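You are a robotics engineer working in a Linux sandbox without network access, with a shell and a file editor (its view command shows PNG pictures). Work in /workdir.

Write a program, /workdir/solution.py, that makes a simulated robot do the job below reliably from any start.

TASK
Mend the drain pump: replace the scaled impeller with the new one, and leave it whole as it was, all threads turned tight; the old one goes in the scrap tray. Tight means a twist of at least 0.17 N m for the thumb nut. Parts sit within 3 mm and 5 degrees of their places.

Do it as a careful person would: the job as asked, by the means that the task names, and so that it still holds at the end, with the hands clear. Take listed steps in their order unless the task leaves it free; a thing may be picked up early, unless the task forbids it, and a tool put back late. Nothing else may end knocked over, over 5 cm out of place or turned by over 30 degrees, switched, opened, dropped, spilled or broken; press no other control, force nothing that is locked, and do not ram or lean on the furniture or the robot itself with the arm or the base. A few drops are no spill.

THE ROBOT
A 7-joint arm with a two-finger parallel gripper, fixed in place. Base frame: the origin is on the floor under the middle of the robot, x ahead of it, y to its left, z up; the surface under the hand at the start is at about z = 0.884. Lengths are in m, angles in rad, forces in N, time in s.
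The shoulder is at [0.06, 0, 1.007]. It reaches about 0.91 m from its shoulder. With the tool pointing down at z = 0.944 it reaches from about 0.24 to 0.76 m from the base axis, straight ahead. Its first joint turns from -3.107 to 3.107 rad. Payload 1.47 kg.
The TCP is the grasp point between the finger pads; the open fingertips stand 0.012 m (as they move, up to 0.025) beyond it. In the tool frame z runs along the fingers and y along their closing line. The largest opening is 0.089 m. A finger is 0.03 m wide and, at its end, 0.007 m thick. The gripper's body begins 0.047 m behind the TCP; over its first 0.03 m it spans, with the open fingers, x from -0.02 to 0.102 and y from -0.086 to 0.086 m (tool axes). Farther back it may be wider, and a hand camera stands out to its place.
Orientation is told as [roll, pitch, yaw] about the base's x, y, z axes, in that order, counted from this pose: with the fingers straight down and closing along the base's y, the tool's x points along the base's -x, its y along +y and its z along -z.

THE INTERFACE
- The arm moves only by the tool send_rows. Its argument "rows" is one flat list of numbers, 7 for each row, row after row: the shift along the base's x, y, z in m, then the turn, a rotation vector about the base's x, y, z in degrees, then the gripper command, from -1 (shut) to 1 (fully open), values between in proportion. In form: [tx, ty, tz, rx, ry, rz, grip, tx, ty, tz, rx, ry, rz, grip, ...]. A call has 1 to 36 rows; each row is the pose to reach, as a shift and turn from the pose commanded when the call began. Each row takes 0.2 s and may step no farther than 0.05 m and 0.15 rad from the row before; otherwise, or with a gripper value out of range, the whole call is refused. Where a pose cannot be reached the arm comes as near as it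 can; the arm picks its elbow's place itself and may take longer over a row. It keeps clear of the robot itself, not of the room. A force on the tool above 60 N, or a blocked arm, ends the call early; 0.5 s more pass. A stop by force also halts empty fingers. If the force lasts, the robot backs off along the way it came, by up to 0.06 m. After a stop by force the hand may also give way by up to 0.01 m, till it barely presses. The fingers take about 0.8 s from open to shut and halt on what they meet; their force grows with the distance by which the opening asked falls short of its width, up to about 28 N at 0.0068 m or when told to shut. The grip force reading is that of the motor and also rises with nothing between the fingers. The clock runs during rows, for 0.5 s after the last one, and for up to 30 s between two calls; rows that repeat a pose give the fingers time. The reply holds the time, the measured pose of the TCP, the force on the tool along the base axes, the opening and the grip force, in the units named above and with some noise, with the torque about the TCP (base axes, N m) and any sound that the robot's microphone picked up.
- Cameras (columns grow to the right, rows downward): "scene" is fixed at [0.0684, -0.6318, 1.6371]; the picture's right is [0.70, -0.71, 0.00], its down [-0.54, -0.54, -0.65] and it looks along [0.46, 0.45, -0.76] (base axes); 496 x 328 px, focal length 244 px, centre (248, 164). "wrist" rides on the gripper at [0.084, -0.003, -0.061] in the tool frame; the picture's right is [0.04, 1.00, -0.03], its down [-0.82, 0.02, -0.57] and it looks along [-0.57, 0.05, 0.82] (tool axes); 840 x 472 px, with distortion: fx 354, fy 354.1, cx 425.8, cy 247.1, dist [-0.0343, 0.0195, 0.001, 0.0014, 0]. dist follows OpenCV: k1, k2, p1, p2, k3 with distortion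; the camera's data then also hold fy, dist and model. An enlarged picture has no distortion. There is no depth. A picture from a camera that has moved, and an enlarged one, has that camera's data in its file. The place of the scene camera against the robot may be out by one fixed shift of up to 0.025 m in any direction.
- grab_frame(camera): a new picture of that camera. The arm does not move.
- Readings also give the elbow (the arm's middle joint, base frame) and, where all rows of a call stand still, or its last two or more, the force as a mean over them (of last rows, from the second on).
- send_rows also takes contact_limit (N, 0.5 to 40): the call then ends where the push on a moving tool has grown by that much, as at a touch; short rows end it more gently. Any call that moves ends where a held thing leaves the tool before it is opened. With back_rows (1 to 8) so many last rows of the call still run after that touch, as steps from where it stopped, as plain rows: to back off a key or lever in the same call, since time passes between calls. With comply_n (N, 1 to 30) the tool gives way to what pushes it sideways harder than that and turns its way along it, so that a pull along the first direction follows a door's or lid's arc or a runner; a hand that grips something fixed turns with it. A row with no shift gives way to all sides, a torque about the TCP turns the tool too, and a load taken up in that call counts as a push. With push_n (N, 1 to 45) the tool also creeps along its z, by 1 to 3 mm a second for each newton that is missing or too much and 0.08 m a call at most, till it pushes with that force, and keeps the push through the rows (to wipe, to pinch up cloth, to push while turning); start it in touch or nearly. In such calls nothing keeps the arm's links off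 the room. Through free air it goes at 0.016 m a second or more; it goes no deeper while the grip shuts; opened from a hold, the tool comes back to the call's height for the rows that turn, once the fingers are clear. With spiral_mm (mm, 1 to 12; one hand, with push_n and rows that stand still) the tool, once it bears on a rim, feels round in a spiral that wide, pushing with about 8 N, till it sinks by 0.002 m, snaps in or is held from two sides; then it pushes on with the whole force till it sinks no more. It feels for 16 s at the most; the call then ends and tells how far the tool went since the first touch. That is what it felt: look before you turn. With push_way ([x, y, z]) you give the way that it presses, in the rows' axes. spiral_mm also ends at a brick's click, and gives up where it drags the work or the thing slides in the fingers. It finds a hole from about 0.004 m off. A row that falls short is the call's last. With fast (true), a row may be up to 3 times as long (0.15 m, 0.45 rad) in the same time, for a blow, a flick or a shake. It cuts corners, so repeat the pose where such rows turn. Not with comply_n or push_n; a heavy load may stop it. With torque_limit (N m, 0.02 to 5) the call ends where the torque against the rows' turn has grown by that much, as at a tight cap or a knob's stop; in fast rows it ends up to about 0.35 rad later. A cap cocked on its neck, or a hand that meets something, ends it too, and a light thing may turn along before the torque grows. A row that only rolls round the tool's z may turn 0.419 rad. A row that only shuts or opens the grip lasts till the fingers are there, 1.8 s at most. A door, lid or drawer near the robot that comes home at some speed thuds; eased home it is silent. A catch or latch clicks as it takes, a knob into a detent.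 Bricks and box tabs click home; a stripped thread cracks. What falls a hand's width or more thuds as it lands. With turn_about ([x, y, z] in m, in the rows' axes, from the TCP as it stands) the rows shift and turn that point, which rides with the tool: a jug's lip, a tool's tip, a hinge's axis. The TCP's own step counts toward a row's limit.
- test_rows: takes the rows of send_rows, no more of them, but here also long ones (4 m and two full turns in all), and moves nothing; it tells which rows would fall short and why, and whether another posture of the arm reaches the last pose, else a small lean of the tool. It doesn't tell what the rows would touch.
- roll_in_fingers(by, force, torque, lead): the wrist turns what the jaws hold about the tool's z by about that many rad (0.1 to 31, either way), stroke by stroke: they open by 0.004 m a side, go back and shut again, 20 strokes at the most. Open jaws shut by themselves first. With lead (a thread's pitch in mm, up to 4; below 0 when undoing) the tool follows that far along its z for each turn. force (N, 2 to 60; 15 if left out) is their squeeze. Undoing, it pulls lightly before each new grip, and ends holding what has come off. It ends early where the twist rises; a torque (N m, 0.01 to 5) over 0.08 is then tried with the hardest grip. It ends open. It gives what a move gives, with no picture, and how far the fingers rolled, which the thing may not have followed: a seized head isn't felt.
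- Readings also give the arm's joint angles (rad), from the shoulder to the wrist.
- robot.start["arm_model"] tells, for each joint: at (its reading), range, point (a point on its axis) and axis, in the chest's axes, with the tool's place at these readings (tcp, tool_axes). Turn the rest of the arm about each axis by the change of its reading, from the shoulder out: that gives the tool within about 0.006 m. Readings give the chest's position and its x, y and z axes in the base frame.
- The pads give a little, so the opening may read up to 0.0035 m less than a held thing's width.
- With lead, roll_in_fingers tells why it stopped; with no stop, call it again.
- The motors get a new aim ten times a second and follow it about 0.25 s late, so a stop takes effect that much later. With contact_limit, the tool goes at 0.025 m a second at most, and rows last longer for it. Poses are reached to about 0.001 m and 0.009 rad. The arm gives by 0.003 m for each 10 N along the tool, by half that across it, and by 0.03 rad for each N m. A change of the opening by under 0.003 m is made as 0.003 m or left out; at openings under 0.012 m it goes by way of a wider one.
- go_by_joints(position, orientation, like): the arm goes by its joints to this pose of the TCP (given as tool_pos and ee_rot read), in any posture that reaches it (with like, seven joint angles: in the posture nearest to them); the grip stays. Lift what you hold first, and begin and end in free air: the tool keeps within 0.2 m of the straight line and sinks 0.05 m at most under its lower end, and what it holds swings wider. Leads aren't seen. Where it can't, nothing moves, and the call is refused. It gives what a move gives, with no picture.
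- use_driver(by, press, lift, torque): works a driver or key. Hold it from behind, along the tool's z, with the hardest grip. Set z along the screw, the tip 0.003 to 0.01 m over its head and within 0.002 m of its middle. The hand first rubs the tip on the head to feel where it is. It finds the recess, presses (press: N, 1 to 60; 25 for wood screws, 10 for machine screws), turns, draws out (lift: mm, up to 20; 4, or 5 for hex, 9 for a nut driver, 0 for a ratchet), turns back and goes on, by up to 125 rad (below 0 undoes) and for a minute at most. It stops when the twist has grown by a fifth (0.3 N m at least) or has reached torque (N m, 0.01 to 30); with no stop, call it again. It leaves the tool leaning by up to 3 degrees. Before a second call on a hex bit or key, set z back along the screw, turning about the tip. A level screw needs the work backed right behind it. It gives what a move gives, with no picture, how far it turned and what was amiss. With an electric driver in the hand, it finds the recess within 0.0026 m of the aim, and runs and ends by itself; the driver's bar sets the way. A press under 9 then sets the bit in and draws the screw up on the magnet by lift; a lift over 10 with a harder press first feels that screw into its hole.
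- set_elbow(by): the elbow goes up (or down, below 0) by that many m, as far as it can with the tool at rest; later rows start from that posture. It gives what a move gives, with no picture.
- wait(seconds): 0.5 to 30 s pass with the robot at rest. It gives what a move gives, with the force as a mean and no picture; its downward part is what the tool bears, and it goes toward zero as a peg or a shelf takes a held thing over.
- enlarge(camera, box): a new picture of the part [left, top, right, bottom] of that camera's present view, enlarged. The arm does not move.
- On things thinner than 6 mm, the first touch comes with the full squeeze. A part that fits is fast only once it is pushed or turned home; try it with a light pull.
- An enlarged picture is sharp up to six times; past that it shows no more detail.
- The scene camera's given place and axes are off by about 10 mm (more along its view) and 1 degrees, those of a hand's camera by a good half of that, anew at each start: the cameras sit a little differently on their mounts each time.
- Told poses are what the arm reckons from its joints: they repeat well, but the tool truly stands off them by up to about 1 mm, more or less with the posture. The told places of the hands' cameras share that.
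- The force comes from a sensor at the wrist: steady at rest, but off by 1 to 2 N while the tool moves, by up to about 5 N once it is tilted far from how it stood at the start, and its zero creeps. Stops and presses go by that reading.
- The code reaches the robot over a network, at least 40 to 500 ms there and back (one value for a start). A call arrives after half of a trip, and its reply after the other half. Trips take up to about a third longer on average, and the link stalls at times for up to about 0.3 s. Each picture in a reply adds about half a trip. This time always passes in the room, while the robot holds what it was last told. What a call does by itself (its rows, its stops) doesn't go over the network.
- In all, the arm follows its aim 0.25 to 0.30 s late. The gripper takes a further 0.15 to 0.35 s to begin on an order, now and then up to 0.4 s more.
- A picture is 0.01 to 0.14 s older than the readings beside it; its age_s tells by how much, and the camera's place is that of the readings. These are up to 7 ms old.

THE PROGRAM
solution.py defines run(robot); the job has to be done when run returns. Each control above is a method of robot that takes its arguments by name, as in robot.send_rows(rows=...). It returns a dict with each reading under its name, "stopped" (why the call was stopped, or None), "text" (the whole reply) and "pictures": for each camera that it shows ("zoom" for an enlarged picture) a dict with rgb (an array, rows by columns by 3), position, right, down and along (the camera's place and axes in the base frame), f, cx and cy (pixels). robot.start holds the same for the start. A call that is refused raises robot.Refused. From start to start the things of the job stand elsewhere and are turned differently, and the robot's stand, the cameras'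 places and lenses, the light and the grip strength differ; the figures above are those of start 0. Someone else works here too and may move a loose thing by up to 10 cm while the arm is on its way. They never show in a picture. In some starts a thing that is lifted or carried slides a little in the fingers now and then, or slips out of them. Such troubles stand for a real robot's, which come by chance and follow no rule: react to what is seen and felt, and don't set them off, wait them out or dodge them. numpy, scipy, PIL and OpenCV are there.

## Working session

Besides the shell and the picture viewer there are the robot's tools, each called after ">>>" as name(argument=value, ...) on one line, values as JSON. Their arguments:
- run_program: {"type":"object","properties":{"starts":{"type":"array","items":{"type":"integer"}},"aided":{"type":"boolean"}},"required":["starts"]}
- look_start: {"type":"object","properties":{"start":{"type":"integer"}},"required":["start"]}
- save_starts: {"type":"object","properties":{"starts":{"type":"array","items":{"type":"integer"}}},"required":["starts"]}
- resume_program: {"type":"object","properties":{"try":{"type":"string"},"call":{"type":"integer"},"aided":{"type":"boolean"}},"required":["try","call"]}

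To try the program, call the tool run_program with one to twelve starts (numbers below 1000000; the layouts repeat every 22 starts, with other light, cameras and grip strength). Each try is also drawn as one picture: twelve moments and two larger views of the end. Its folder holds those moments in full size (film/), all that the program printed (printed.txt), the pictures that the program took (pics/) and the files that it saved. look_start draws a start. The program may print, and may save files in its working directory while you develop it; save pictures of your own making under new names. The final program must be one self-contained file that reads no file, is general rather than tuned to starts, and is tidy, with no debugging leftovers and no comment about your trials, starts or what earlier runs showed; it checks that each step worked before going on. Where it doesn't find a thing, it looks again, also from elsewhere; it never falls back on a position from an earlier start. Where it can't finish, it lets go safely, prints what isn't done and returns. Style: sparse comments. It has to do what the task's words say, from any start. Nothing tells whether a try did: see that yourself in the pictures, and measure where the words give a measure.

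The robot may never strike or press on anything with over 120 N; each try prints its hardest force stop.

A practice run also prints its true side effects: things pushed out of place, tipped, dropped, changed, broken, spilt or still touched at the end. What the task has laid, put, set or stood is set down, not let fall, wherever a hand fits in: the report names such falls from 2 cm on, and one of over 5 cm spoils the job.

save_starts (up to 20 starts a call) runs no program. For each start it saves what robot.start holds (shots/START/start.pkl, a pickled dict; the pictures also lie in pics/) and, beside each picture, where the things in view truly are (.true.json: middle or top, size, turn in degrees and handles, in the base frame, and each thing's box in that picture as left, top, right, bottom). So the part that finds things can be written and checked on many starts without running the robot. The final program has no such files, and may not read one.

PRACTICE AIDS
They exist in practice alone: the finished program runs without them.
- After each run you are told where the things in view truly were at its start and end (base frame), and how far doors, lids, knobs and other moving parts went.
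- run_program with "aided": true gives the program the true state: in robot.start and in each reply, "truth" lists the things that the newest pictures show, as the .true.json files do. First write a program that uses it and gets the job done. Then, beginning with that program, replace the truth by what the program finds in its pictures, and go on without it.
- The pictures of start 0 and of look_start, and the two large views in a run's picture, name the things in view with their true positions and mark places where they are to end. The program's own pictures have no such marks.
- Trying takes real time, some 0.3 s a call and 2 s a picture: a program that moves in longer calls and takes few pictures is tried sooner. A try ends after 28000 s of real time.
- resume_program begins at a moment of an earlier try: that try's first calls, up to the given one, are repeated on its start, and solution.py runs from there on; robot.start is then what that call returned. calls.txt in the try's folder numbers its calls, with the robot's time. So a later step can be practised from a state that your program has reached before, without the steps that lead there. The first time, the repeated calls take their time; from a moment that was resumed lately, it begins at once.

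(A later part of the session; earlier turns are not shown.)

```bash
cd /workdir && cat src/b2_fit.py src/b3_parts.py
```

```text
def grid(middle, half, step):
    ticks = np.arange(-int(half / step), int(half / step) + 1) * step
    return middle + np.array([(x, y, 0.0) for x in ticks for y in ticks])


def circle(middle, radius, axis, spacing):
    u = unit(np.cross(axis, [0.3, 0.9, 0.1]))
    angle = np.linspace(0, 2 * np.pi, max(9, int(2 * np.pi * radius / spacing)))[:, None]
    return middle + radius * (np.cos(angle) * u + np.sin(angle) * np.cross(axis, u))


def line(a, b, spacing):
    return np.linspace(a, b, 2 + int(np.linalg.norm(b - a) / spacing))


class Shape:
    """Solid rods (end, end, radius) about a foot, with rings and lines on faces that look up (1) or down (-1)."""

    def __init__(self, scale, rods, rings=(), lines=()):
        self.rods = [(np.array(a) * scale, np.array(b) * scale, radius * scale) for a, b, radius in rods]
        self.rings = [(np.array(middle) * scale, radius * scale, facing) for middle, radius, facing in rings]
        self.lines = [(np.array(a) * scale, np.array(b) * scale, facing) for a, b, facing in lines]
        self.points = np.concatenate(self.creases(0.004))
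        self.radius = np.linalg.norm(self.points[:, :2], axis=1).max()
        self.middle = UP * self.points[:, 2].max() / 2

    def joined(self, other, foot):
        return Shape(1, self.rods + [(a + foot, b + foot, radius) for a, b, radius in other.rods],
                     self.rings + [(middle + foot, *rest) for middle, *rest in other.rings],
                     self.lines + [(a + foot, b + foot, facing) for a, b, facing in other.lines])

    def creases(self, spacing, eye=None):
        def shown(point, facing):
            return eye is None or facing * (eye - point)[2] > 0

        return ([line(a, b, spacing) for a, b, facing in self.lines if shown(a, facing)]
                + [circle(middle, radius, UP, spacing) for middle, radius, facing in self.rings if shown(middle, facing)]
                + [circle(end, radius, unit(b - a), spacing) for a, b, radius in self.rods for end in (a, b)])

    def contains(self, points):
        inside = np.zeros(points.shape[:-1], bool)
        for a, b, radius in self.rods:
            length = np.linalg.norm(b - a)
            along = (points - a) @ (b - a) / length
            across = np.sum((points - a) ** 2, -1) - along ** 2
            inside |= (along > 0) & (along < length - 0.0002) & (across < (radius - 0.0001) ** 2)
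        return inside

    def outline(self, eye, spacing):
        """The short edges that are seen from the eye, as pairs of ends."""
        curves = self.creases(spacing, eye)
        for a, b, radius in self.rods:
            side = radius * unit(np.cross(b - a, eye - a))
            curves += [line(a + side, b + side, spacing), line(a - side, b - side, spacing)]
        edges = np.concatenate([np.stack([curve[:-1], curve[1:]], 1) for curve in curves])
        ray = unit(eye - edges[:, 0])[:, None] * np.geomspace(0.0007, 0.07, 20)[:, None]
        return edges[~self.contains(edges[:, :1] + ray).any(1)]


Fit = namedtuple("Fit", "score foot axes")


def best(fits):
    return max(fits, key=lambda fit: fit.score)


class Sight:
    """The thinned edges of a view, with their directions doubled so that dark and light sides count alike."""

    def __init__(self, view, middle, covers=()):
        self.view, self.blurred = view, {}
        self.pixel = max((middle - view.eye) @ view.axes[:, 2], 0.05) / view.focal[0]
        sigma = max(0.8, 0.00018 / self.pixel)
        shade = cv2.GaussianBlur(np.log(view.rgb.astype(np.float32) + 20), (0, 0), sigma)
        dy, dx = np.gradient(shade, axis=(0, 1))
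        way = np.stack([(dx * dx - dy * dy).mean(-1), 2 * (dx * dy).mean(-1)], -1) * 2 * np.pi * sigma ** 2
        power = np.linalg.norm(way, axis=-1).astype(np.float32)
        angle = np.arctan2(way[..., 1], way[..., 0]).astype(np.float32) / 2
        rows, columns = np.indices(power.shape, np.float32)
        ridge = np.all([power >= cv2.remap(power, columns + k * np.cos(angle), rows + k * np.sin(angle),
                                           cv2.INTER_LINEAR) for k in (-1, 1)], 0)
        self.way = (way * (ridge * power / (power ** 2 + 0.09 ** 4))[..., None]).astype(np.float32)
        self.hidden = np.zeros(power.shape, np.uint8)
        for points in covers:
            self.cover(points)

    def cover(self, points):
        cv2.fillConvexPoly(self.hidden, cv2.convexHull(self.view.pixels(points).astype(np.int32)), 1)

    def field(self, width):
        if width not in self.blurred:
            sigma = max(0.8, width / self.pixel)
            way = cv2.GaussianBlur(self.way, (0, 0), sigma) * np.float32(sigma * 2.5)
            self.blurred[width] = way / (1 + np.sum(way ** 2, -1, keepdims=True) ** 2 / 3) ** 0.25
        return self.blurred[width]

    def visible(self, shape, foot, axes, spacing):
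        """The shape's edges in sight, and a weight that falls where little of it is left to see."""
        edges = shape.outline(axes.T @ (self.view.eye - foot), spacing)
        pixels = self.view.pixels(foot + edges.mean(1) @ axes.T)
        shown = self.view.shows(pixels)
        shown[shown] = self.hidden[tuple(pixels[shown].astype(int).T[::-1])] == 0
        return (edges[shown], min(1.0, shown.mean() / 0.3)) if shown.any() else (edges, 0.0)

    def match(self, edges, feet, width):
        """What share of the edges is found, for each of these places."""
        span = np.diff(self.view.pixels(feet.mean(0) + edges), axis=1)[:, 0]
        length = np.linalg.norm(span, axis=1) + 1e-9
        way = np.stack([span[:, 1] ** 2 - span[:, 0] ** 2, -2 * span[:, 0] * span[:, 1]], -1) / length[:, None]
        pixels = self.view.pixels(feet[:, None] + edges.mean(1)).astype(np.float32)
        found = cv2.remap(self.field(width), pixels[..., 0], pixels[..., 1], cv2.INTER_LINEAR)
        return np.einsum("fek,ek->f", found, way) / length.sum()

    def search(self, shape, feet, axes, width=0.0007):
        edges, weight = self.visible(shape, feet.mean(0), axes, 3 * width)
        scores = weight * self.match(edges @ axes.T, feet, width)
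        return Fit(float(scores.max()), feet[scores.argmax()], axes)


def refine(sights, shape, fit, shifts, turns=()):
    """Moves a shape along the shifts, and round the turns through its middle, till it suits all sights best."""
    shifts, turns = np.reshape(shifts, (-1, 3)), np.reshape(turns, (-1, 3))
    count = len(shifts) + len(turns)

    def moved(x):
        axes = turned(x[len(shifts):] @ turns / shape.radius) @ fit.axes
        foot = fit.foot + x[:len(shifts)] @ shifts + (fit.axes - axes) @ shape.middle
        return Fit(np.mean([weight * sight.match(edges @ axes.T, foot[None], width)[0]
                            for sight, (edges, weight) in zip(sights, outlines)]), foot, axes)

    for width in (0.0007, 0.0003):
        outlines = [sight.visible(shape, fit.foot, fit.axes, 0.0012) for sight in sights]
        options = dict(initial_simplex=np.eye(count + 1, count, -1) * width, xatol=2e-5, fatol=1e-3)
        fit = moved(minimize(lambda x: -moved(x).score, np.zeros(count), method="Nelder-Mead", options=options).x)
    return fit


STUDS = [heading(k * 2 * np.pi / 3) for k in range(3)]
LEVEL = np.eye(3)[:2]


@dataclass(eq=False)
class Part:
    name: str
    shape: Shape
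    colour: object
    seat: np.ndarray  # of its foot, from the motor's foot
    entry: float  # how far over its seat it first meets the pump
    grip: np.ndarray  # height of the fingertips on it, and its width there
    side_grip: np.ndarray  # height and width where it is taken when it has fallen over
    tilts: tuple  # in which it can come to rest, in degrees
    weight: float = 1.8  # at the most, in newtons
    push: float = 0.0  # that takes it home
    period: int = 0  # turn after which a keyed part looks the same again, in degrees
    seated: bool = True
    lost: bool = False
    fit: Fit = None  # where it was last seen off the pump
    wound: float = 0.0  # how far a nut has been turned onto its stud

    @property
    def keyed(self):
        return self.period > 0

    def middle(self, fit):
        return fit.foot + fit.axes @ self.shape.middle

    def points(self, fit):
        return fit.foot + self.shape.points @ fit.axes.T

    def stances(self):
        for tilt in self.tilts:
            yaws = range(0, 360, 8 if self.keyed else 20) if tilt % 180 else range(0, self.period or 1, 5)
            # On its side the housing rolls till the outlet touches the ground.
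            spins = (-106, 106) if self.keyed and tilt % 180 else (0,)
            for yaw, spin in itertools.product(yaws, spins):
                yield Rotation.from_euler("ZYZ", [yaw, tilt, spin], degrees=True).as_matrix()


def post(radius, low, high, place=np.zeros(3)):
    return place + UP * low, place + UP * high, radius


def model(mm):
    """The motor, points on its base, and the parts. Sizes are in millimetres; x points away from the outlet."""
    studs = [1000 * STUD_CIRCLE * way for way in STUDS]
    ears, holes = [], []
    for way, (z, facing) in itertools.product(STUDS, ((3.6, 1), (0, -1))):
        corners = [way * out + np.cross(UP, way) * side + UP * z
                   for out, side in ((27, 8.4), (45.2, 8.4), (45.2, -8.4), (27, -8.4))]
        ears += [(a, b, facing) for a, b in zip(corners, corners[1:])]
        holes.append((1000 * STUD_CIRCLE * way + UP * z, 3.1, facing))
    motor = Shape(mm, [post(46.3, 39, 45.2), post(2.3, 45.2, 75.5)] + [post(2.4, 45.2, 92.5, stud) for stud in studs],
                  [(UP * 45.3, 21.9, 1)])
    base = mm * np.concatenate([grid(np.array(middle), half, 6) for middle, half in (
        ((0, 12, 4), 54), ((0, -12, 4), 54), ((0, -42, 34), 24), ((-42, 0, 70), 12))])
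    plate = Shape(mm, [post(28.5, 0.1, 3.6), post(17.7, 3.6, 17.4)],
                  [(UP * 17.4, 14.2, 1), (UP * 0, 14.2, -1), *holes], ears)
    housing = Shape(mm, [post(26.1, 0.1, 34.2), post(13.2, 34.2, 58.6), ((-20, 0, 16.6), (-62.1, 0, 16.6), 8.7)],
                    [(UP * 58.6, 9.3, 1), (UP * 0, 22, -1)])
    nut = Shape(mm, [post(12.1, 16.8, 26.5), post(7.55, 0, 16.8)], [(UP * 26.5, 2.7, 1), (UP * 0, 2.7, -1)])
    cap = Shape(mm, [post(6.5, 0.1, 12.7)], [(UP * 14.3, 5.3, 1), (UP * 0, 2.7, -1)])
    impeller = Shape(mm, [post(18.6, 0.2, 2.5), post(6.35, 2.5, 18.6)], [(UP * 18.3, 3.2, 1), (UP * 0, 3.2, -1)])

    def sized(**lengths):
        return {name: mm * np.array(length) for name, length in lengths.items()}

    on_shaft = dict(sized(seat=UP * 49.4, entry=27, grip=(13.4, 12.6), side_grip=(3, 37)), tilts=(0, 90, 150, 180))
    return motor, base, [
        *(Part("thumb nut", nut, golden, tilts=(0, 76, 180),
               **sized(seat=stud + UP * 83.3, entry=10.2, grip=(20.5, 23.5), side_grip=(20.5, 23.5)))
          for stud in studs),
        Part("clamp plate", plate, dark_grey, tilts=(0, 180), weight=2.8, push=8, period=120,
             **sized(seat=UP * 79.3, entry=25, grip=(7, 35.2), side_grip=(7, 35.2))),
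        Part("pump housing", housing, dark_grey, tilts=(0, 90), weight=3.2, push=8, period=360,
             **sized(seat=UP * 45.1, entry=20, grip=(44, 26.2), side_grip=(57, 26.2))),
        Part("shaft cap", cap, red, tilts=(0, 90, 180), push=8,
             **sized(seat=UP * 68.7, entry=7.5, grip=(2.5, 12.6), side_grip=(8, 12.6))),
        Part("scaled impeller", impeller, speckled, **on_shaft),
        Part("new impeller", impeller, green, push=4, seated=False, lost=True, **on_shaft)]
```

```bash
cd /workdir && cat src/c_arm.py src/d_bench.py
```

```text
WIDEST = 0.089
FINGER = 0.0244  # from the TCP to the tips of nearly shut fingers
PAD = 0.015  # half the width of a finger
ROLL_LIMIT = 2.6
UPRIGHT = np.zeros(2)
GIVE = 0.0005  # of the arm along the tool, for each newton
# The hand as boxes: along the tool's x, outward from a pad's face, and back from the tips.
HAND = np.array([[[-PAD, -0.005, 0], [PAD, 0.007, 0.04]],
                 [[-PAD, -0.005, 0.012], [PAD, 0.022, 0.08]],
                 [[-0.02, -1, 0.045], [0.02, 0.042, 0.12]],
                 [[-0.02, -1, 0.071], [0.102, 0.042, 0.14]],
                 [[-0.042, -1, 0.1], [0.045, 0.042, 0.3]]])


def clearance(points, tips, axes, width):
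    """How far the hand stays from the nearest of these points."""
    x, y, z = ((points - tips) @ axes).T
    local = np.stack([x, np.abs(y) - width / 2, -z], -1)
    return min(np.maximum(low - local, local - high).max(1).min() for low, high in HAND)


def pitched(yaw, angle):
    """The lean that takes the hand away from its camera's side."""
    return angle * heading(yaw + np.pi / 2)[:2]


def reach(z, lean=0.0):
    """How far from the shoulder's axis the tips get at this height, when they lean outward."""
    hand, offset, span = 0.2712, 0.076, 0.639
    rise = z + hand * np.cos(lean) - offset * np.sin(lean) - SHOULDER[2]
    return np.sqrt(span ** 2 - rise ** 2) + hand * np.sin(lean) + offset * np.cos(lean)


def outward(point):
    return heading(bearing(point - SHOULDER))


def in_reach(point, lean=UPRIGHT):
    out = outward(point)
    return point - out * max(0.0, apart(point, SHOULDER) - reach(point[2], lean[0] * out[1] - lean[1] * out[0]))


def lean_to_reach(point):
    needed = next((a for a in np.arange(0, 0.7, 0.02) if reach(point[2], a) >= apart(point, SHOULDER)), 0.7)
    return needed * np.cross(outward(point), UP)[:2]


class Arm:
    """Moves the fingertips. A pose is their place, the yaw counted on through whole turns, and the lean."""

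    def __init__(self, robot):
        self.robot, self.reading = robot, robot.start
        self.pose, self.width = self._felt(0.0), WIDEST
        self.free_readings, self.zero, self.heard = 1, np.zeros(2), ""
        self.correction = np.zeros(6)
        self.lens = robot.start["pictures"]["wrist"]
        view = View(self.lens)
        self.camera_place = self.axes.T @ (view.eye - self.tip)
        self.camera_axes = self.axes.T @ view.axes

    @property
    def axes(self):
        return Rotation.from_euler("xyz", self.reading["ee_rot"]).as_matrix() @ TOOL_DOWN

    @property
    def tip(self):
        return np.array(self.reading["tool_pos"], float) + FINGER * self.axes[:, 2]

    @property
    def aim(self):
        return self.pose[:3].copy()

    @property
    def yaw(self):
        return self.pose[3]

    @property
    def force(self):
        return np.array(self.reading.get("mean force", self.reading["wrist_force"]), float)

    @property
    def push(self):
        return self.force[2] - self.zero[0]

    @property
    def twist(self):
        return self.reading["ft_torque"][2] - self.zero[1]

    @property
    def opening(self):
        return self.reading["opening"]

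    @property
    def roll(self):
        return self.reading["joint angles"][6]

    @property
    def fingers(self):
        """The corners of both fingers, which draw back as they open."""
        corners = np.array([(x, self.opening / 2 + y * (0.007 + 0.3 * back), -back - 1.57 * self.opening ** 2)
                            for x in (-PAD, PAD) for y in (0, 1) for back in (0, 0.06)])
        return [self.tip + corners * [1, side, 1] @ self.axes.T for side in (-1, 1)]

    def tare(self):
        self.zero = np.array([self.force[2], self.reading["ft_torque"][2]])

    def yaw_for(self, roll, place):
        """The yaw at which the last joint stands at about this angle."""
        level = self.yaw + self.roll
        level += wrap(np.pi + bearing(self.aim - SHOULDER) - level)
        return level + wrap(bearing(place - SHOULDER) - bearing(self.aim - SHOULDER)) - roll

    def yaw_like(self, yaw, period, roll, place):
        """Of the yaws that equal this one but for whole periods, the one nearest to that angle of the last joint."""
        near = self.yaw_for(roll, place)
        return near + wrap(yaw - near, period)

    def go(self, *legs, **options):
        """Runs straight legs; tells whether they were run to their end."""
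        steps = []
        here, width = self.pose, self.width
        for leg in legs:
            lean = leg.get("lean", UPRIGHT if np.linalg.norm(here[4:]) < 0.015 else here[4:])
            there = np.array([*leg.get("to", here[:3]), leg.get("yaw", here[3]), *lean])
            width = leg.get("width", width)
            change = there - here
            tilt = np.linalg.norm(change[4:])
            count = max(1, int(np.ceil(max(
                (np.linalg.norm(change[:3]) + FINGER * tilt) / leg.get("step", 0.04),
                np.hypot(change[3], 2 * tilt) / leg.get("turn", 0.38 if options.get("fast") else 0.13)))))
            steps += [(here + change * k / count, width) for k in range(1, count + 1)]
            steps += [(there, width)] * leg.get("hold", 0)
            here = there
        return all(self._send(steps[first:first + 36], options) for first in range(0, len(steps), 36))

    def grip(self, width, hold=0):
        self._send([(self.pose, width)] * (1 + hold), {})
        return self.opening

    def lower(self, place, limit=2.0, step=0.002):
        """Sinks gently toward the place; tells whether it came to bear on something."""
        for stops in range(8):
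            if self.go(dict(to=place, step=step, hold=1), contact_limit=limit + 0.5 * stops):
                return self.push > limit
            place = at_height(self.aim, place[2])
            self.go(dict(to=self.aim - UP * 0.001, hold=2))
            if self.push > 0.8:
                return True
        raise Trouble("the hand does not get down to its place")

    def press(self, force):
        """Sinks or rises a little, till the hand bears down with about this force."""
        for _ in range(7):
            missing = force - self.push
            if abs(missing) < 1.8:
                break
            self.go(dict(to=self.aim - UP * np.clip(missing * GIVE, -0.005, 0.004), step=0.002, hold=2))

    def _felt(self, near_yaw):
        lean = lean_of(-self.axes[:, 2])
        yaw = bearing(-turned([*lean, 0.0]).T @ self.axes[:, 0])
        return np.array([*self.tip, near_yaw + wrap(yaw - near_yaw), *lean])

    def _send(self, steps, options):
        before = tool_axes(self.yaw, self.pose[4:])
        rows = []
        for pose, width in steps:
            axes = tool_axes(pose[3], pose[4:])
            rows += [*(pose[:3] - self.aim - FINGER * (axes - before)[:, 2]),
                     *Rotation.from_matrix(axes @ before.T).as_rotvec(degrees=True),
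                     np.clip(2 * width / WIDEST - 1, -1, 1)]
        unrolled = self.yaw + self.roll - bearing(self.aim)
        self.reading = self.robot.send_rows(rows=[round(float(x), 7) for x in rows], **options)
        self.heard += self.reading["text"].partition("heard:")[2]
        whole = not self.reading["stopped"] and "out of reach" not in self.reading["text"]
        pose, self.width = steps[-1]
        felt = self._felt(unrolled - self.roll + bearing(self.tip))
        moved = np.linalg.norm(pose[:3] - self.aim) > 0.002 or abs(pose[3] - self.yaw) > 0.3
        # After a stop the commanded pose is unknown: it is learnt again from readings in free air.
        if not whole:
            self.pose, self.free_readings = felt, 0
        elif moved and np.linalg.norm(self.force) < 1.5:
            self.free_readings += 1
            self.pose = pose + (felt - pose) / min(self.free_readings + 0.3, 4)
        else:
            self.pose = pose
        return whole

    def go_upright(self, place, yaw):
        """Goes by the joints into the posture with the elbow on top."""
        roll = wrap(np.pi + bearing(place) - yaw)
        self.reading = self.robot.go_by_joints(
            position=[float(x) for x in place + FINGER * UP], orientation=[0.0, 0.0, float(wrap(yaw))],
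            like=[bearing(place), 0.0, 0.0, 1.4, 0.0, 1.7, float(roll)])
        self.pose = np.array([*place, yaw, 0.0, 0.0])

    def look(self):
        return View(self.robot.grab_frame(camera="wrist")["pictures"]["wrist"], self.correction)

    def look_at(self, point, radius):
        """An enlarged view of the ball of this radius round the point."""
        right, down, along = (self.axes @ self.camera_axes).T
        view = View(dict(self.lens, position=self.tip + self.axes @ self.camera_place,
                         right=right, down=down, along=along), self.correction)
        size = np.array(view.rgb.shape[1::-1])
        half = np.clip(view.focal[0] * radius / ((point - view.eye) @ view.axes[:, 2]), 40, size[1] / 2)
        middle = np.clip(view.pixels(point), half, size - half)
        box = [int(x) for x in (*(middle - half), *(middle + half))]
        return View(self.robot.enlarge(camera="wrist", box=box)["pictures"]["zoom"], self.correction)


def overlook(azimuth, out=0.41):
    return at_height(SHOULDER + out * heading(azimuth), BENCH + 0.28)


def measure_nuts(arm, bores):
    """Learns how the hand's camera sits, from views round the nuts and a touch on one. Gives their tops."""
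    sightings = []
    for roll, back, up in ((2.6, 0.06, 0.1), (1.3, 0.03, 0.03), (0, -0.02, 0.06), (-1.3, 0.03, 0.05),
                           (-2.6, -0.005, 0.03)):
        middle = bores.mean(0)
        yaw = arm.yaw_for(roll, middle)
        arm.go(dict(to=in_reach(middle - heading(yaw) * back + UP * up), yaw=yaw, hold=1), fast=True)
        view = arm.look_at(middle, 0.066)
        found = find_nuts(view, middle, 0.08)
        if found is not None:
            sightings.append((view.picture, view.pixels(matched(found, bores))))
        if not sightings:
            return None
        if len(sightings) > 1:
            arm.correction, bores, scatter = adjust(sightings, arm.correction, bores)
    if len(sightings) < 4 or scatter > 2.5:
        return None
    nearest = int(np.argmin([apart(bore, SHOULDER) for bore in bores]))
    bore = bores[nearest]
    arm.go(dict(to=in_reach(bore + UP * 0.022), yaw=arm.yaw_for(-1.3, bore), width=0.008, hold=2), fast=True)
    arm.tare()
    if not arm.lower(bore - UP * 0.03, 3):
        return None
    arm.correction, bores, _ = adjust(sightings, arm.correction, bores, (nearest, arm.tip[2]))
    arm.go(dict(to=arm.aim + UP * 0.02), dict(to=in_reach(bores.mean(0) + UP * 0.03), width=0.06, hold=2))
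    return bores + UP * BORE_SINK


def find_pump(arm):
    azimuths = pump_bearings([View(picture) for picture in arm.robot.start["pictures"].values()]) or [0.0]
    for azimuth, aside in itertools.product(azimuths, (0.0, -0.3, 0.3)):
        arm.correction = np.zeros(6)
        arm.go_upright(overlook(azimuth + aside), azimuth + aside + 0.4)
        bores = find_nuts(arm.look(), at_height(SHOULDER + 0.6 * heading(azimuth), BENCH + NUT_TOP), 0.22, 0.0008)
        tops = None if bores is None else measure_nuts(arm, bores)
        if tops is not None:
            return tops
        arm.go(dict(to=in_reach(at_height(arm.aim, overlook(azimuth)[2])), width=WIDEST))
    raise Trouble("the pump is not to be seen")


class Bench:
    """Knows where the pump, its parts and the tray are, and takes the hand from one to another."""

    def __init__(self, arm):
        self.arm, self.held, self.hold = arm, None, None
        self.tray = self.plan = self.room = None
        tops = find_pump(arm)
        middle = tops.mean(0)
        size = np.mean([apart(top, middle) for top in tops]) / STUD_CIRCLE
        self.mm, self.board = size / 1000, tops[:, 2].min() - NUT_TOP * size
        self.motor, self.base, self.parts = model(self.mm)
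        *self.nuts, self.plate, self.housing, self.cap, self.old, self.new = self.parts
        sight, foot = self.sight(middle - UP * 0.03, 0.07), at_height(middle, self.board)
        self.pump = self.home = best(
            refine([sight], self.assembly(), Fit(0, foot, turned(UP * bearing(top - middle))), LEVEL, UP)
            for top in tops)

    def height(self, mm):
        return self.board + mm * self.mm

    def assembly(self):
        shape = self.motor
        for part in self.parts:
            if part.seated:
                shape = shape.joined(part.shape, part.seat)
        return shape

    def seat(self, part):
        return self.pump.foot + self.pump.axes @ part.seat

    def pose(self, part):
        if part is self.held:
            return Fit(self.hold.score, self.arm.tip + self.arm.axes @ self.hold.foot, self.arm.axes @ self.hold.axes)
        return self.pump._replace(foot=self.seat(part)) if part.seated else part.fit

    def note_held(self, part, fit):
        axes = self.arm.axes
        self.held, part.seated = part, False
        self.hold = Fit(fit.score, axes.T @ (fit.foot - self.arm.tip), axes.T @ fit.axes)

    def note_released(self):
        self.held.fit, self.held.lost = self.pose(self.held), True
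        self.held = None

    def obstacles(self, but):
        points = [self.pump.foot + np.concatenate([self.motor.points, self.base]) @ self.pump.axes.T]
        points += [part.points(self.pose(part)) for part in self.parts if part is not but and not part.lost]
        if self.tray is not None:
            rim = self.tray + UP * TRAY_HEIGHT / 2
            points += [line(a, b, 0.008) for a, b in zip(rim, np.roll(rim, 1, 0))]
        return np.concatenate(points)

    def safe_height(self):
        hang = self.arm.tip[2] - self.held.points(self.pose(self.held))[:, 2].min() if self.held else 0.0
        return self.obstacles(self.held)[:, 2].max() + 0.014 + max(hang, 0.0)

    def travel(self, place, yaw, lean=UPRIGHT, width=None):
        """Goes up, across and down."""
        arm, z = self.arm, max(self.safe_height(), place[2])
        pace = dict(step=0.022, turn=0.25) if self.held else {}
        legs = [dict(pace, to=in_reach(at_height(arm.aim, z), arm.pose[4:]))] if arm.aim[2] < z - 0.003 else []
        legs += [dict(pace, to=in_reach(at_height(place, z), lean), yaw=yaw, lean=lean, width=width or arm.width),
                 dict(to=in_reach(place, lean), step=0.022, hold=2)]
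        if not arm.go(*legs, fast=True) and np.linalg.norm(arm.tip - legs[-1]["to"]) > 0.005:
            raise Trouble(f"the hand stopped on its way: {arm.reading['stopped']}")
        arm.tare()

    def sight(self, point, radius):
        return Sight(self.arm.look_at(point, radius), point, self.arm.fingers)

    def withdraw(self):
        place = overlook(bearing(self.pump.foot - SHOULDER), max(0.33, apart(self.pump.foot, SHOULDER) - 0.24))
        yaw = self.arm.yaw_for(2.75, place)
        self.travel(place, yaw, width=None if self.held else WIDEST)
        if abs(self.arm.reading["joint angles"][2]) > 0.6:
            self.arm.go_upright(place, yaw)

    def survey(self):
        """Notes the tray and the free room, from over the front of the board."""
        self.withdraw()
        view = self.arm.look()
        self.plan = Plan(view, self.pump.foot, 0.36, 0.002)
        self.room = free_room(self.plan)
        self.place_tray(view)

    def views(self):
        """Wide views from the front, the sides and behind."""
        self.withdraw()
        yield self.arm.look()
        for roll, back in ((-1.5, 0.07), (1.5, 0.07), (0.0, 0.0), (-2.6, 0.15), (2.0, 0.2), (0.0, -0.1)):
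            yaw = self.arm.yaw_for(roll, self.pump.foot)
            self.travel(at_height(self.pump.foot, self.height(190)) - back * heading(yaw), yaw)
            yield self.arm.look()

    def place_tray(self, view):
        corners = find_tray(view, self.pump.foot)
        if corners is not None:
            self.tray = corners
        return corners is not None

    def place_pump(self, sight, wide=False):
        """Notes where a sight shows the pump; tells whether it does."""
        shape, fit = self.assembly(), self.pump
        for half, swing, step in [(0.12, np.pi, 0.003)] * wide + [(0.008, 0.24, 0.001)]:
            fit = best([sight.search(shape, grid(fit.foot, half, step), turned(UP * turn) @ fit.axes, 0.7 * step)
                        for turn in np.arange(-swing, swing + 0.001, 40 * step)])
        fit = refine([sight], shape, fit, LEVEL, UP)
        if fit.score > 0.24:
            self.pump = fit
        return fit.score > 0.24

    def check_pump(self):
        """Measures the pump from where the hand is. If it has to be sought, the step is begun anew."""
        middle = at_height(self.pump.foot, self.height(80))
        if not self.place_pump(self.sight(middle, 0.062)):
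            found = any(self.place_pump(self.sight(middle, 0.17), wide=True) for _ in self.views())
            raise Trouble("the pump has shifted" if found else "the pump is not to be seen")

    def confirm(self, part, shifts=LEVEL):
        """Measures a loose part where it should be; tells whether it is there."""
        fit = part.fit
        sight = self.sight(part.middle(fit), min(part.shape.radius + 0.017, 0.068))
        swings = part.keyed or 0.3 < tilt_of(fit.axes[:, 2]) < 2.9
        start = best(sight.search(part.shape, grid(fit.foot, 0.01, 0.001), turned(UP * turn) @ fit.axes)
                     for turn in ((-0.1, -0.05, 0, 0.05, 0.1) if swings else (0,)))
        found = refine([sight], part.shape, start, shifts, [UP] * swings)
        part.lost = found.score < min(0.28 if part.keyed else 0.42, 0.7 * fit.score)
        if not part.lost:
            part.fit = found
        return not part.lost

    def seek(self, part):
        """Looks for a part all round the pump, in whatever way it lies."""
        for view in self.views():
            glimpses = []
            for point in self.leads(part, view):
                glimpses.append(self.glimpse(part, point))
                if glimpses[-1][1][0].score > 0.6:
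                    break
            for sight, fits in sorted(glimpses, key=lambda glimpse: -glimpse[1][0].score)[:2]:
                if fits[0].score > 0.3:
                    fit = self.cross_check(part, sight, fits)
                    if fit.score > (0.27 if part.keyed else 0.36) and self.may_rest(part, fit):
                        part.fit, part.lost = fit, False
                        return
        raise Trouble(f"the {part.name} is not to be seen")

    def twins(self, part):
        return [other.middle(self.pose(other)) for other in self.parts
                if other.shape is part.shape and other is not part and not other.lost]

    def may_rest(self, part, fit):
        lowest = part.points(fit)[:, 2].min() - self.board
        return (-0.015 < lowest < (0.11 if apart(fit.foot, self.pump.foot) < 0.09 else 0.03)
                and all(np.linalg.norm(twin - part.middle(fit)) > 0.01 for twin in self.twins(part)))

    def leads(self, part, view):
        """Spots of the part's colour and size, the likeliest first."""
        near = part.middle(part.fit) if part.fit else self.pump.foot
        plan = Plan(view, at_height(near, self.board + part.shape.middle[2] - 0.004), 0.32, 0.0015)
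        colour, radius = part.colour(plan.rgb) * plan.seen, min(part.shape.radius, 0.03)
        score = plan.ring_mean(colour, 0, radius) - plan.ring_mean(colour, 1.9 * radius, 2.6 * radius)
        score *= (1 - plan.distance(near) / 0.55) * (plan.distance(SHOULDER) < 0.84)
        for twin in self.twins(part):
            score *= plan.distance(view.slide(twin, plan.corner[2])) > 1.3 * radius
        return [point for _, point in plan.peaks(score, 0.02, 0.06, 5)] + [at_height(near, plan.corner[2])]

    def glimpse(self, part, point):
        """An enlarged sight toward the point, and the ways of lying that suit it best."""
        sight = self.sight(point, part.shape.radius + 0.035)
        places = [sight.view.slide(point, point[2] + up) for up in (0.045, 0.09)]
        places = [point] + [place for place in places if apart(place, self.pump.foot) < 0.08]
        step = 0.0018 if part.keyed else 0.001
        fits = [sight.search(part.shape, grid(place - axes @ part.shape.middle, 16.1 * step, step), axes, 0.7 * step)
                for place in places for axes in part.stances()]
        fits = [refine([sight], part.shape, fit, np.eye(3)) for fit in sorted(fits, key=lambda fit: -fit.score)[:6]]
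        return sight, sorted(fits, key=lambda fit: -fit.score)

    def cross_check(self, part, first, fits):
        """Settles the height and the stance by a second sight from another side."""
        arm, middle = self.arm, part.middle(fits[0])
        ray, away = unit(middle - first.view.eye), unit(at_height(middle - self.pump.foot, 0))
        yaw = max((arm.yaw_for(roll, middle) for roll in np.arange(-2.4, 2.5, 0.4)),
                  key=lambda yaw: -max(unit(0.6 * heading(yaw) - UP) @ ray, 0.8) - 0.08 * heading(yaw) @ away)
        self.travel(at_height(middle, max(self.height(124), middle[2] + 0.06)) - 0.035 * heading(yaw), yaw)
        second = self.sight(middle, part.shape.radius + 0.03)
        results = []
        for fit in fits:
            start = second.search(part.shape, fit.foot + np.outer(np.arange(-0.035, 0.035, 0.001), ray), fit.axes)
            turns = np.eye(3) if part.keyed else fit.axes.T[:2]
            results.append(refine([first, second], part.shape, start, np.eye(3), turns))
        fit = best(results)
        if tilt_of(fit.axes[:, 2]) < 0.08:
            upright = fit._replace(axes=turned(UP * bearing(fit.axes[:, 0])))
            fit = refine([first, second], part.shape, upright, np.eye(3))
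        return fit

    def free_spots(self, part, kept=()):
        """Places with room for a part, within easy reach and clear of the pump, the best first."""
        plan, radius = self.plan, part.shape.radius
        room = self.room if self.tray is None else np.minimum(self.room, plan.distance(self.tray.mean(0)) - 0.08)
        for other in self.parts:
            if other not in (part, self.held) and not other.seated and not other.lost:
                room = np.minimum(room, plan.distance(other.fit.foot) - other.shape.radius)
        away, out = plan.distance(self.pump.foot), plan.distance(SHOULDER)
        allowed = (room > radius / 2 + 0.012) & (away > 0.15) & (away < 0.3) & (out > 0.29) & (out < 0.62)
        for spot, size in kept:
            room = np.minimum(room, plan.distance(spot) - size)
        score = (1 + np.minimum(room - radius, 0.04) - 0.05 * away
                 - 0.3 * np.maximum(out - min(0.58, apart(self.pump.foot, SHOULDER)), 0))
        spots = plan.peaks(score * allowed, 0.03, 0.5, 6)
        return [point for merit, point in spots if merit > spots[0][0] - 0.015]

    def parking(self, part):
        """Free spots for a part that leave room for the large parts still to come off."""
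        kept = []
        for large in (self.housing, self.plate):
            if large.seated and self.old.seated:
                kept += [(spot, large.shape.radius) for spot in self.free_spots(large, kept)[:1]]
        return self.free_spots(part, kept)
```

```bash
cd /workdir && cat src/e_handle.py
```

```text
MARGIN = 0.01  # by which the fingers open wider than a part
STEEPEST = 1.15  # lean of the hand near the table, away from its camera
Grasp = namedtuple("Grasp", "offset yaw lean width")


def righting_lean(axis, yaw):
    """The lean that best stands up a part with this axis in the tool's frame, or None where no lean helps."""
    pitch = np.arctan2(axis[0], -axis[2]) % (2 * np.pi)
    if abs(axis[1]) < 0.3 and 0.4 < pitch < 3.6:
        return pitched(yaw, min(pitch, STEEPEST))
    lean = -lean_of(tool_axes(yaw) @ axis)
    return UPRIGHT if np.linalg.norm(lean) < 0.06 else lean if np.linalg.norm(lean) < 0.75 else None


class Handling:
    """Picks loose parts up and sets them down."""

    def __init__(self, bench):
        self.bench, self.arm = bench, bench.arm
        self.gripped = 0.0

    def holding(self):
        return abs(self.arm.opening - self.gripped) < 0.0045

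    def require_hold(self):
        if not self.holding():
            raise Trouble(f"the {self.bench.held.name} has left the fingers")

    def close_on(self, part, tips, width):
        """Sinks round a part from just over it and grips it."""
        arm = self.arm
        if arm.lower(tips, 3, 0.004):
            if arm.tip[2] > tips[2] + 0.0025:
                raise Trouble(f"the fingers do not get round the {part.name}")
            arm.go(dict(to=arm.aim + UP * (0.0004 + GIVE * arm.push)))
        self.gripped = width
        arm.grip(0, 2)
        if not self.holding():
            raise Trouble(f"the fingers have missed the {part.name}")

    def room_for(self, obstacles, floor, tips, yaw, lean, width):
        ground = grid(at_height(tips, floor), 0.2, 0.02)
        ground = ground[np.linalg.norm(ground - tips, axis=1) > 0.06]
        return clearance(np.concatenate([obstacles, ground]), tips, tool_axes(yaw, lean), width + MARGIN)

    def grasps(self, part):
        """The ways to take a loose part, with the tips' place counted from its foot."""
        arm, fit = self.arm, part.fit
        axis, tilt = fit.axes[:, 2], tilt_of(fit.axes[:, 2])
        yaws = [arm.yaw_for(roll, fit.foot) for roll in np.arange(-2.5, 2.6, 0.25)]
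        if tilt < 0.6:
            offset = axis * part.grip[0]
            if part.keyed:
                yaws = [bearing(fit.axes[:, 0]) + side * 2 * np.pi / 3 for side in (-1, 1)]
            leans = [lean_of(axis), lean_to_reach(fit.foot + offset + UP * 0.025),
                     pitched(bearing(fit.foot - self.bench.pump.foot), 0.35)]
            for yaw, lean in itertools.product(yaws, leans):
                axes = tool_axes(yaw, lean)
                if abs(axes[:, 1] @ axis) < 0.06:
                    yield Grasp(offset + UP * 0.7 * PAD * abs(axes[:, 0] @ axis), yaw, lean, part.grip[1])
            return
        if tilt < 2.9:
            yaws = [bearing(axis), bearing(axis) + np.pi]
        floor = part.points(fit)[:, 2].min() - fit.foot[2]
        for yaw, pitch in itertools.product(yaws, (0.0, -0.18, -0.36, 0.3)):
            across, _, along = tool_axes(yaw, pitched(yaw, pitch)).T
            offset = axis * part.side_grip[0] + 0.007 * across + 0.0045 * along
            if offset[2] - PAD * abs(across[2]) > floor + 0.001:
                yield Grasp(offset, yaw, pitched(yaw, pitch), part.side_grip[1])
        if abs(tilt - np.pi / 2) < 0.4:
            for yaw, pitch in itertools.product(bearing(axis) + np.array([-0.5, 0.5]) * np.pi, (0.0, 0.2)):
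                yield Grasp(fit.axes @ part.shape.middle - 0.003 * UP, yaw, pitched(yaw, pitch),
                            2 * part.shape.middle[2])

    def choose_grasp(self, part):
        fit, obstacles = part.fit, self.bench.obstacles(part)
        level = self.arm.yaw_for(0, fit.foot)

        def merit(grasp):
            tips, roll = fit.foot + grasp.offset, abs(wrap(grasp.yaw - level))
            room = self.room_for(obstacles, self.bench.board, tips, *grasp[1:])
            axis = tool_axes(grasp.yaw, grasp.lean).T @ fit.axes[:, 2]
            lean = righting_lean(axis, 0.0)
            left = 3.0 if lean is None else tilt_of(tool_axes(0.0, lean) @ axis) + 0.3 * np.linalg.norm(lean)
            beyond = apart(in_reach(tips + UP * 0.02, grasp.lean), tips)
            return (100 * min(room, 0.008) + 3 * min(room, 0.04) - 0.2 * left + 0.02 * roll
                    - 5 * (roll > 2.8) - 200 * beyond)

        grasp = max(self.grasps(part), key=merit)
        return grasp._replace(yaw=level + wrap(grasp.yaw - level))

    def pick(self, part):
        """Lifts a loose part, however it lies."""
        bench, arm = self.bench, self.arm
        if part.lost:
            bench.seek(part)
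        offset, yaw, lean, width = self.choose_grasp(part)
        over = part.points(part.fit)[:, 2].max()
        bench.travel(at_height(part.fit.foot + offset, over + 0.022), yaw, lean, width + MARGIN)
        if not bench.confirm(part):
            raise Trouble(f"the {part.name} is not where it was")
        tips = part.fit.foot + offset
        arm.go(dict(to=at_height(tips, over + 0.005), hold=1))
        part.lost = True
        self.close_on(part, tips, width)
        part.lost = False
        bench.note_held(part, part.fit)
        arm.go(dict(to=in_reach(tips + UP * 0.03, lean), step=0.008, hold=2))
        self.inspect()

    def inspect(self, radius=None):
        """Measures how the held part sits in the fingers. Gives the sight, with the part covered."""
        self.require_hold()
        bench, part = self.bench, self.bench.held
        fit, closing = bench.pose(part), self.arm.axes[:, 1]
        sight = bench.sight(fit.foot if radius else part.middle(fit), radius or min(part.shape.radius + 0.02, 0.066))
        across = unit(np.cross(closing, part.middle(fit) - sight.view.eye))
        shifts = np.array([a * across + b * closing for a in range(-10, 11) for b in range(-2, 3)]) / 1000
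        starts = []
        for pitch in np.arange(-0.48, 0.5, 0.08):
            spin = turned(pitch * closing)
            starts.append(sight.search(part.shape, self.arm.tip + spin @ (fit.foot - self.arm.tip) + shifts,
                                       spin @ fit.axes))
        found = refine([sight], part.shape, best(starts), np.eye(3), [closing] + [fit.axes[:, 2]] * part.keyed)
        # One sight tells little of the distance, so a small shift is taken to be a slide along the fingers.
        ray, sideways = unit(part.middle(found) - sight.view.eye), self.arm.axes[:, 0]
        doubt = np.clip((part.middle(found) - part.middle(fit)) @ sideways / (ray @ sideways), -0.002, 0.002)
        found = found._replace(foot=found.foot - 0.8 * doubt * ray)
        bench.note_held(part, found if found.score > 0.25 else fit._replace(score=0.25))
        sight.cover(part.points(bench.pose(part)))
        return sight

    def landing(self, place, yaw, lean):
        """Where the tips are when the held part, or else a finger, touches down with the part over the place."""
        part, hold, axes = self.bench.held, self.bench.hold, tool_axes(yaw, lean)
        lowest = min((part.points(hold) @ axes.T)[:, 2].min(), -PAD * abs(axes[2, 0]))
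        return place - at_height(axes @ part.middle(hold), lowest)

    def release(self):
        arm = self.arm
        arm.press(0)
        self.bench.note_released()
        arm.grip(self.gripped + MARGIN)
        arm.go(dict(to=in_reach(arm.aim + UP * 0.035, arm.pose[4:]), step=0.012, hold=1))

    def set_down(self, place, yaw, lean):
        bench, arm, part = self.bench, self.arm, self.bench.held
        tips = self.landing(place, yaw, lean)
        bench.travel(tips + UP * 0.014, yaw, lean)
        self.require_hold()
        touched = arm.lower(tips - UP * 0.018)
        self.require_hold()
        if not touched or arm.tip[2] > tips[2] + 0.01:
            bench.room = np.minimum(bench.room, bench.plan.distance(place))
            raise Trouble(f"the {part.name} finds no footing")
        self.release()
        tilt = tilt_of(part.fit.axes[:, 2])
        if tilt < 0.5:
            floor = part.fit.foot[2] if tilt < 0.05 else part.points(part.fit)[:, 2].min()
            part.fit = Fit(0.6, at_height(part.fit.foot, floor), turned(UP * bearing(part.fit.axes[:, 0])))
        if np.linalg.norm(lean) > 0.5:
            bench.travel(at_height(place, bench.safe_height()), yaw)
        bench.confirm(part, LEVEL if tilt < 0.05 else np.eye(3))

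    def park(self):
        """Stands the held part on a free spot, or turns it over as far as the hand can."""
        bench, arm, part = self.bench, self.arm, self.bench.held
        axis, obstacles = bench.hold.axes[:, 2], bench.obstacles(part)
        lean = righting_lean(axis, 0.0)
        if lean is None:
            # Laid with its top to one side, it can be taken the right way round next time.
            rolls = [wrap(bearing(TOOL_DOWN @ axis) + np.pi / 2, np.pi)]
        elif np.linalg.norm(lean) > 0.3 or part.keyed:
            rolls = [1.05, -1.05]
        else:
            rolls = [2.5, -2.5, 1.5, -1.5]
        choices = []
        for rank, spot in enumerate(bench.parking(part)):
            for roll in rolls:
                yaw = arm.yaw_for(roll, spot)
                pose = yaw, UPRIGHT if lean is None else righting_lean(axis, yaw)
                room = self.room_for(obstacles, bench.board, self.landing(spot, *pose), *pose, self.gripped)
                choices.append((min(room, 0.025) - 0.001 * rank - 0.0002 * abs(roll - arm.roll), spot, *pose))
        if not choices:
            raise Trouble(f"there is no room for the {part.name}")
        self.set_down(*max(choices, key=lambda choice: choice[0])[1:])

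    def square(self):
        """Whether the held part stands straight in the fingers, near its proper place."""
        part, hold = self.bench.held, self.bench.hold
        return (hold.score > 0.25 and tilt_of(-hold.axes[:, 2]) < 0.065
                and np.linalg.norm(hold.foot - UP * part.grip[0]) < 0.004)

    def fetch(self, part):
        """Takes a loose part squarely, standing it up first if need be."""
        for _ in range(6):
            self.pick(part)
            if self.square():
                return
            self.park()
        raise Trouble(f"the {part.name} cannot be taken squarely")

    def let_go(self):
        """Frees the hand after a mishap, and raises it."""
        bench, arm = self.bench, self.arm
        if bench.held and self.holding():
            self.park()
        elif bench.held:
            bench.note_released()
        elif arm.width < arm.opening - 0.004:
            arm.grip(arm.opening + 0.008)
        arm.go(dict(to=in_reach(at_height(arm.aim, max(arm.aim[2], bench.safe_height())), arm.pose[4:]), step=0.015))
```

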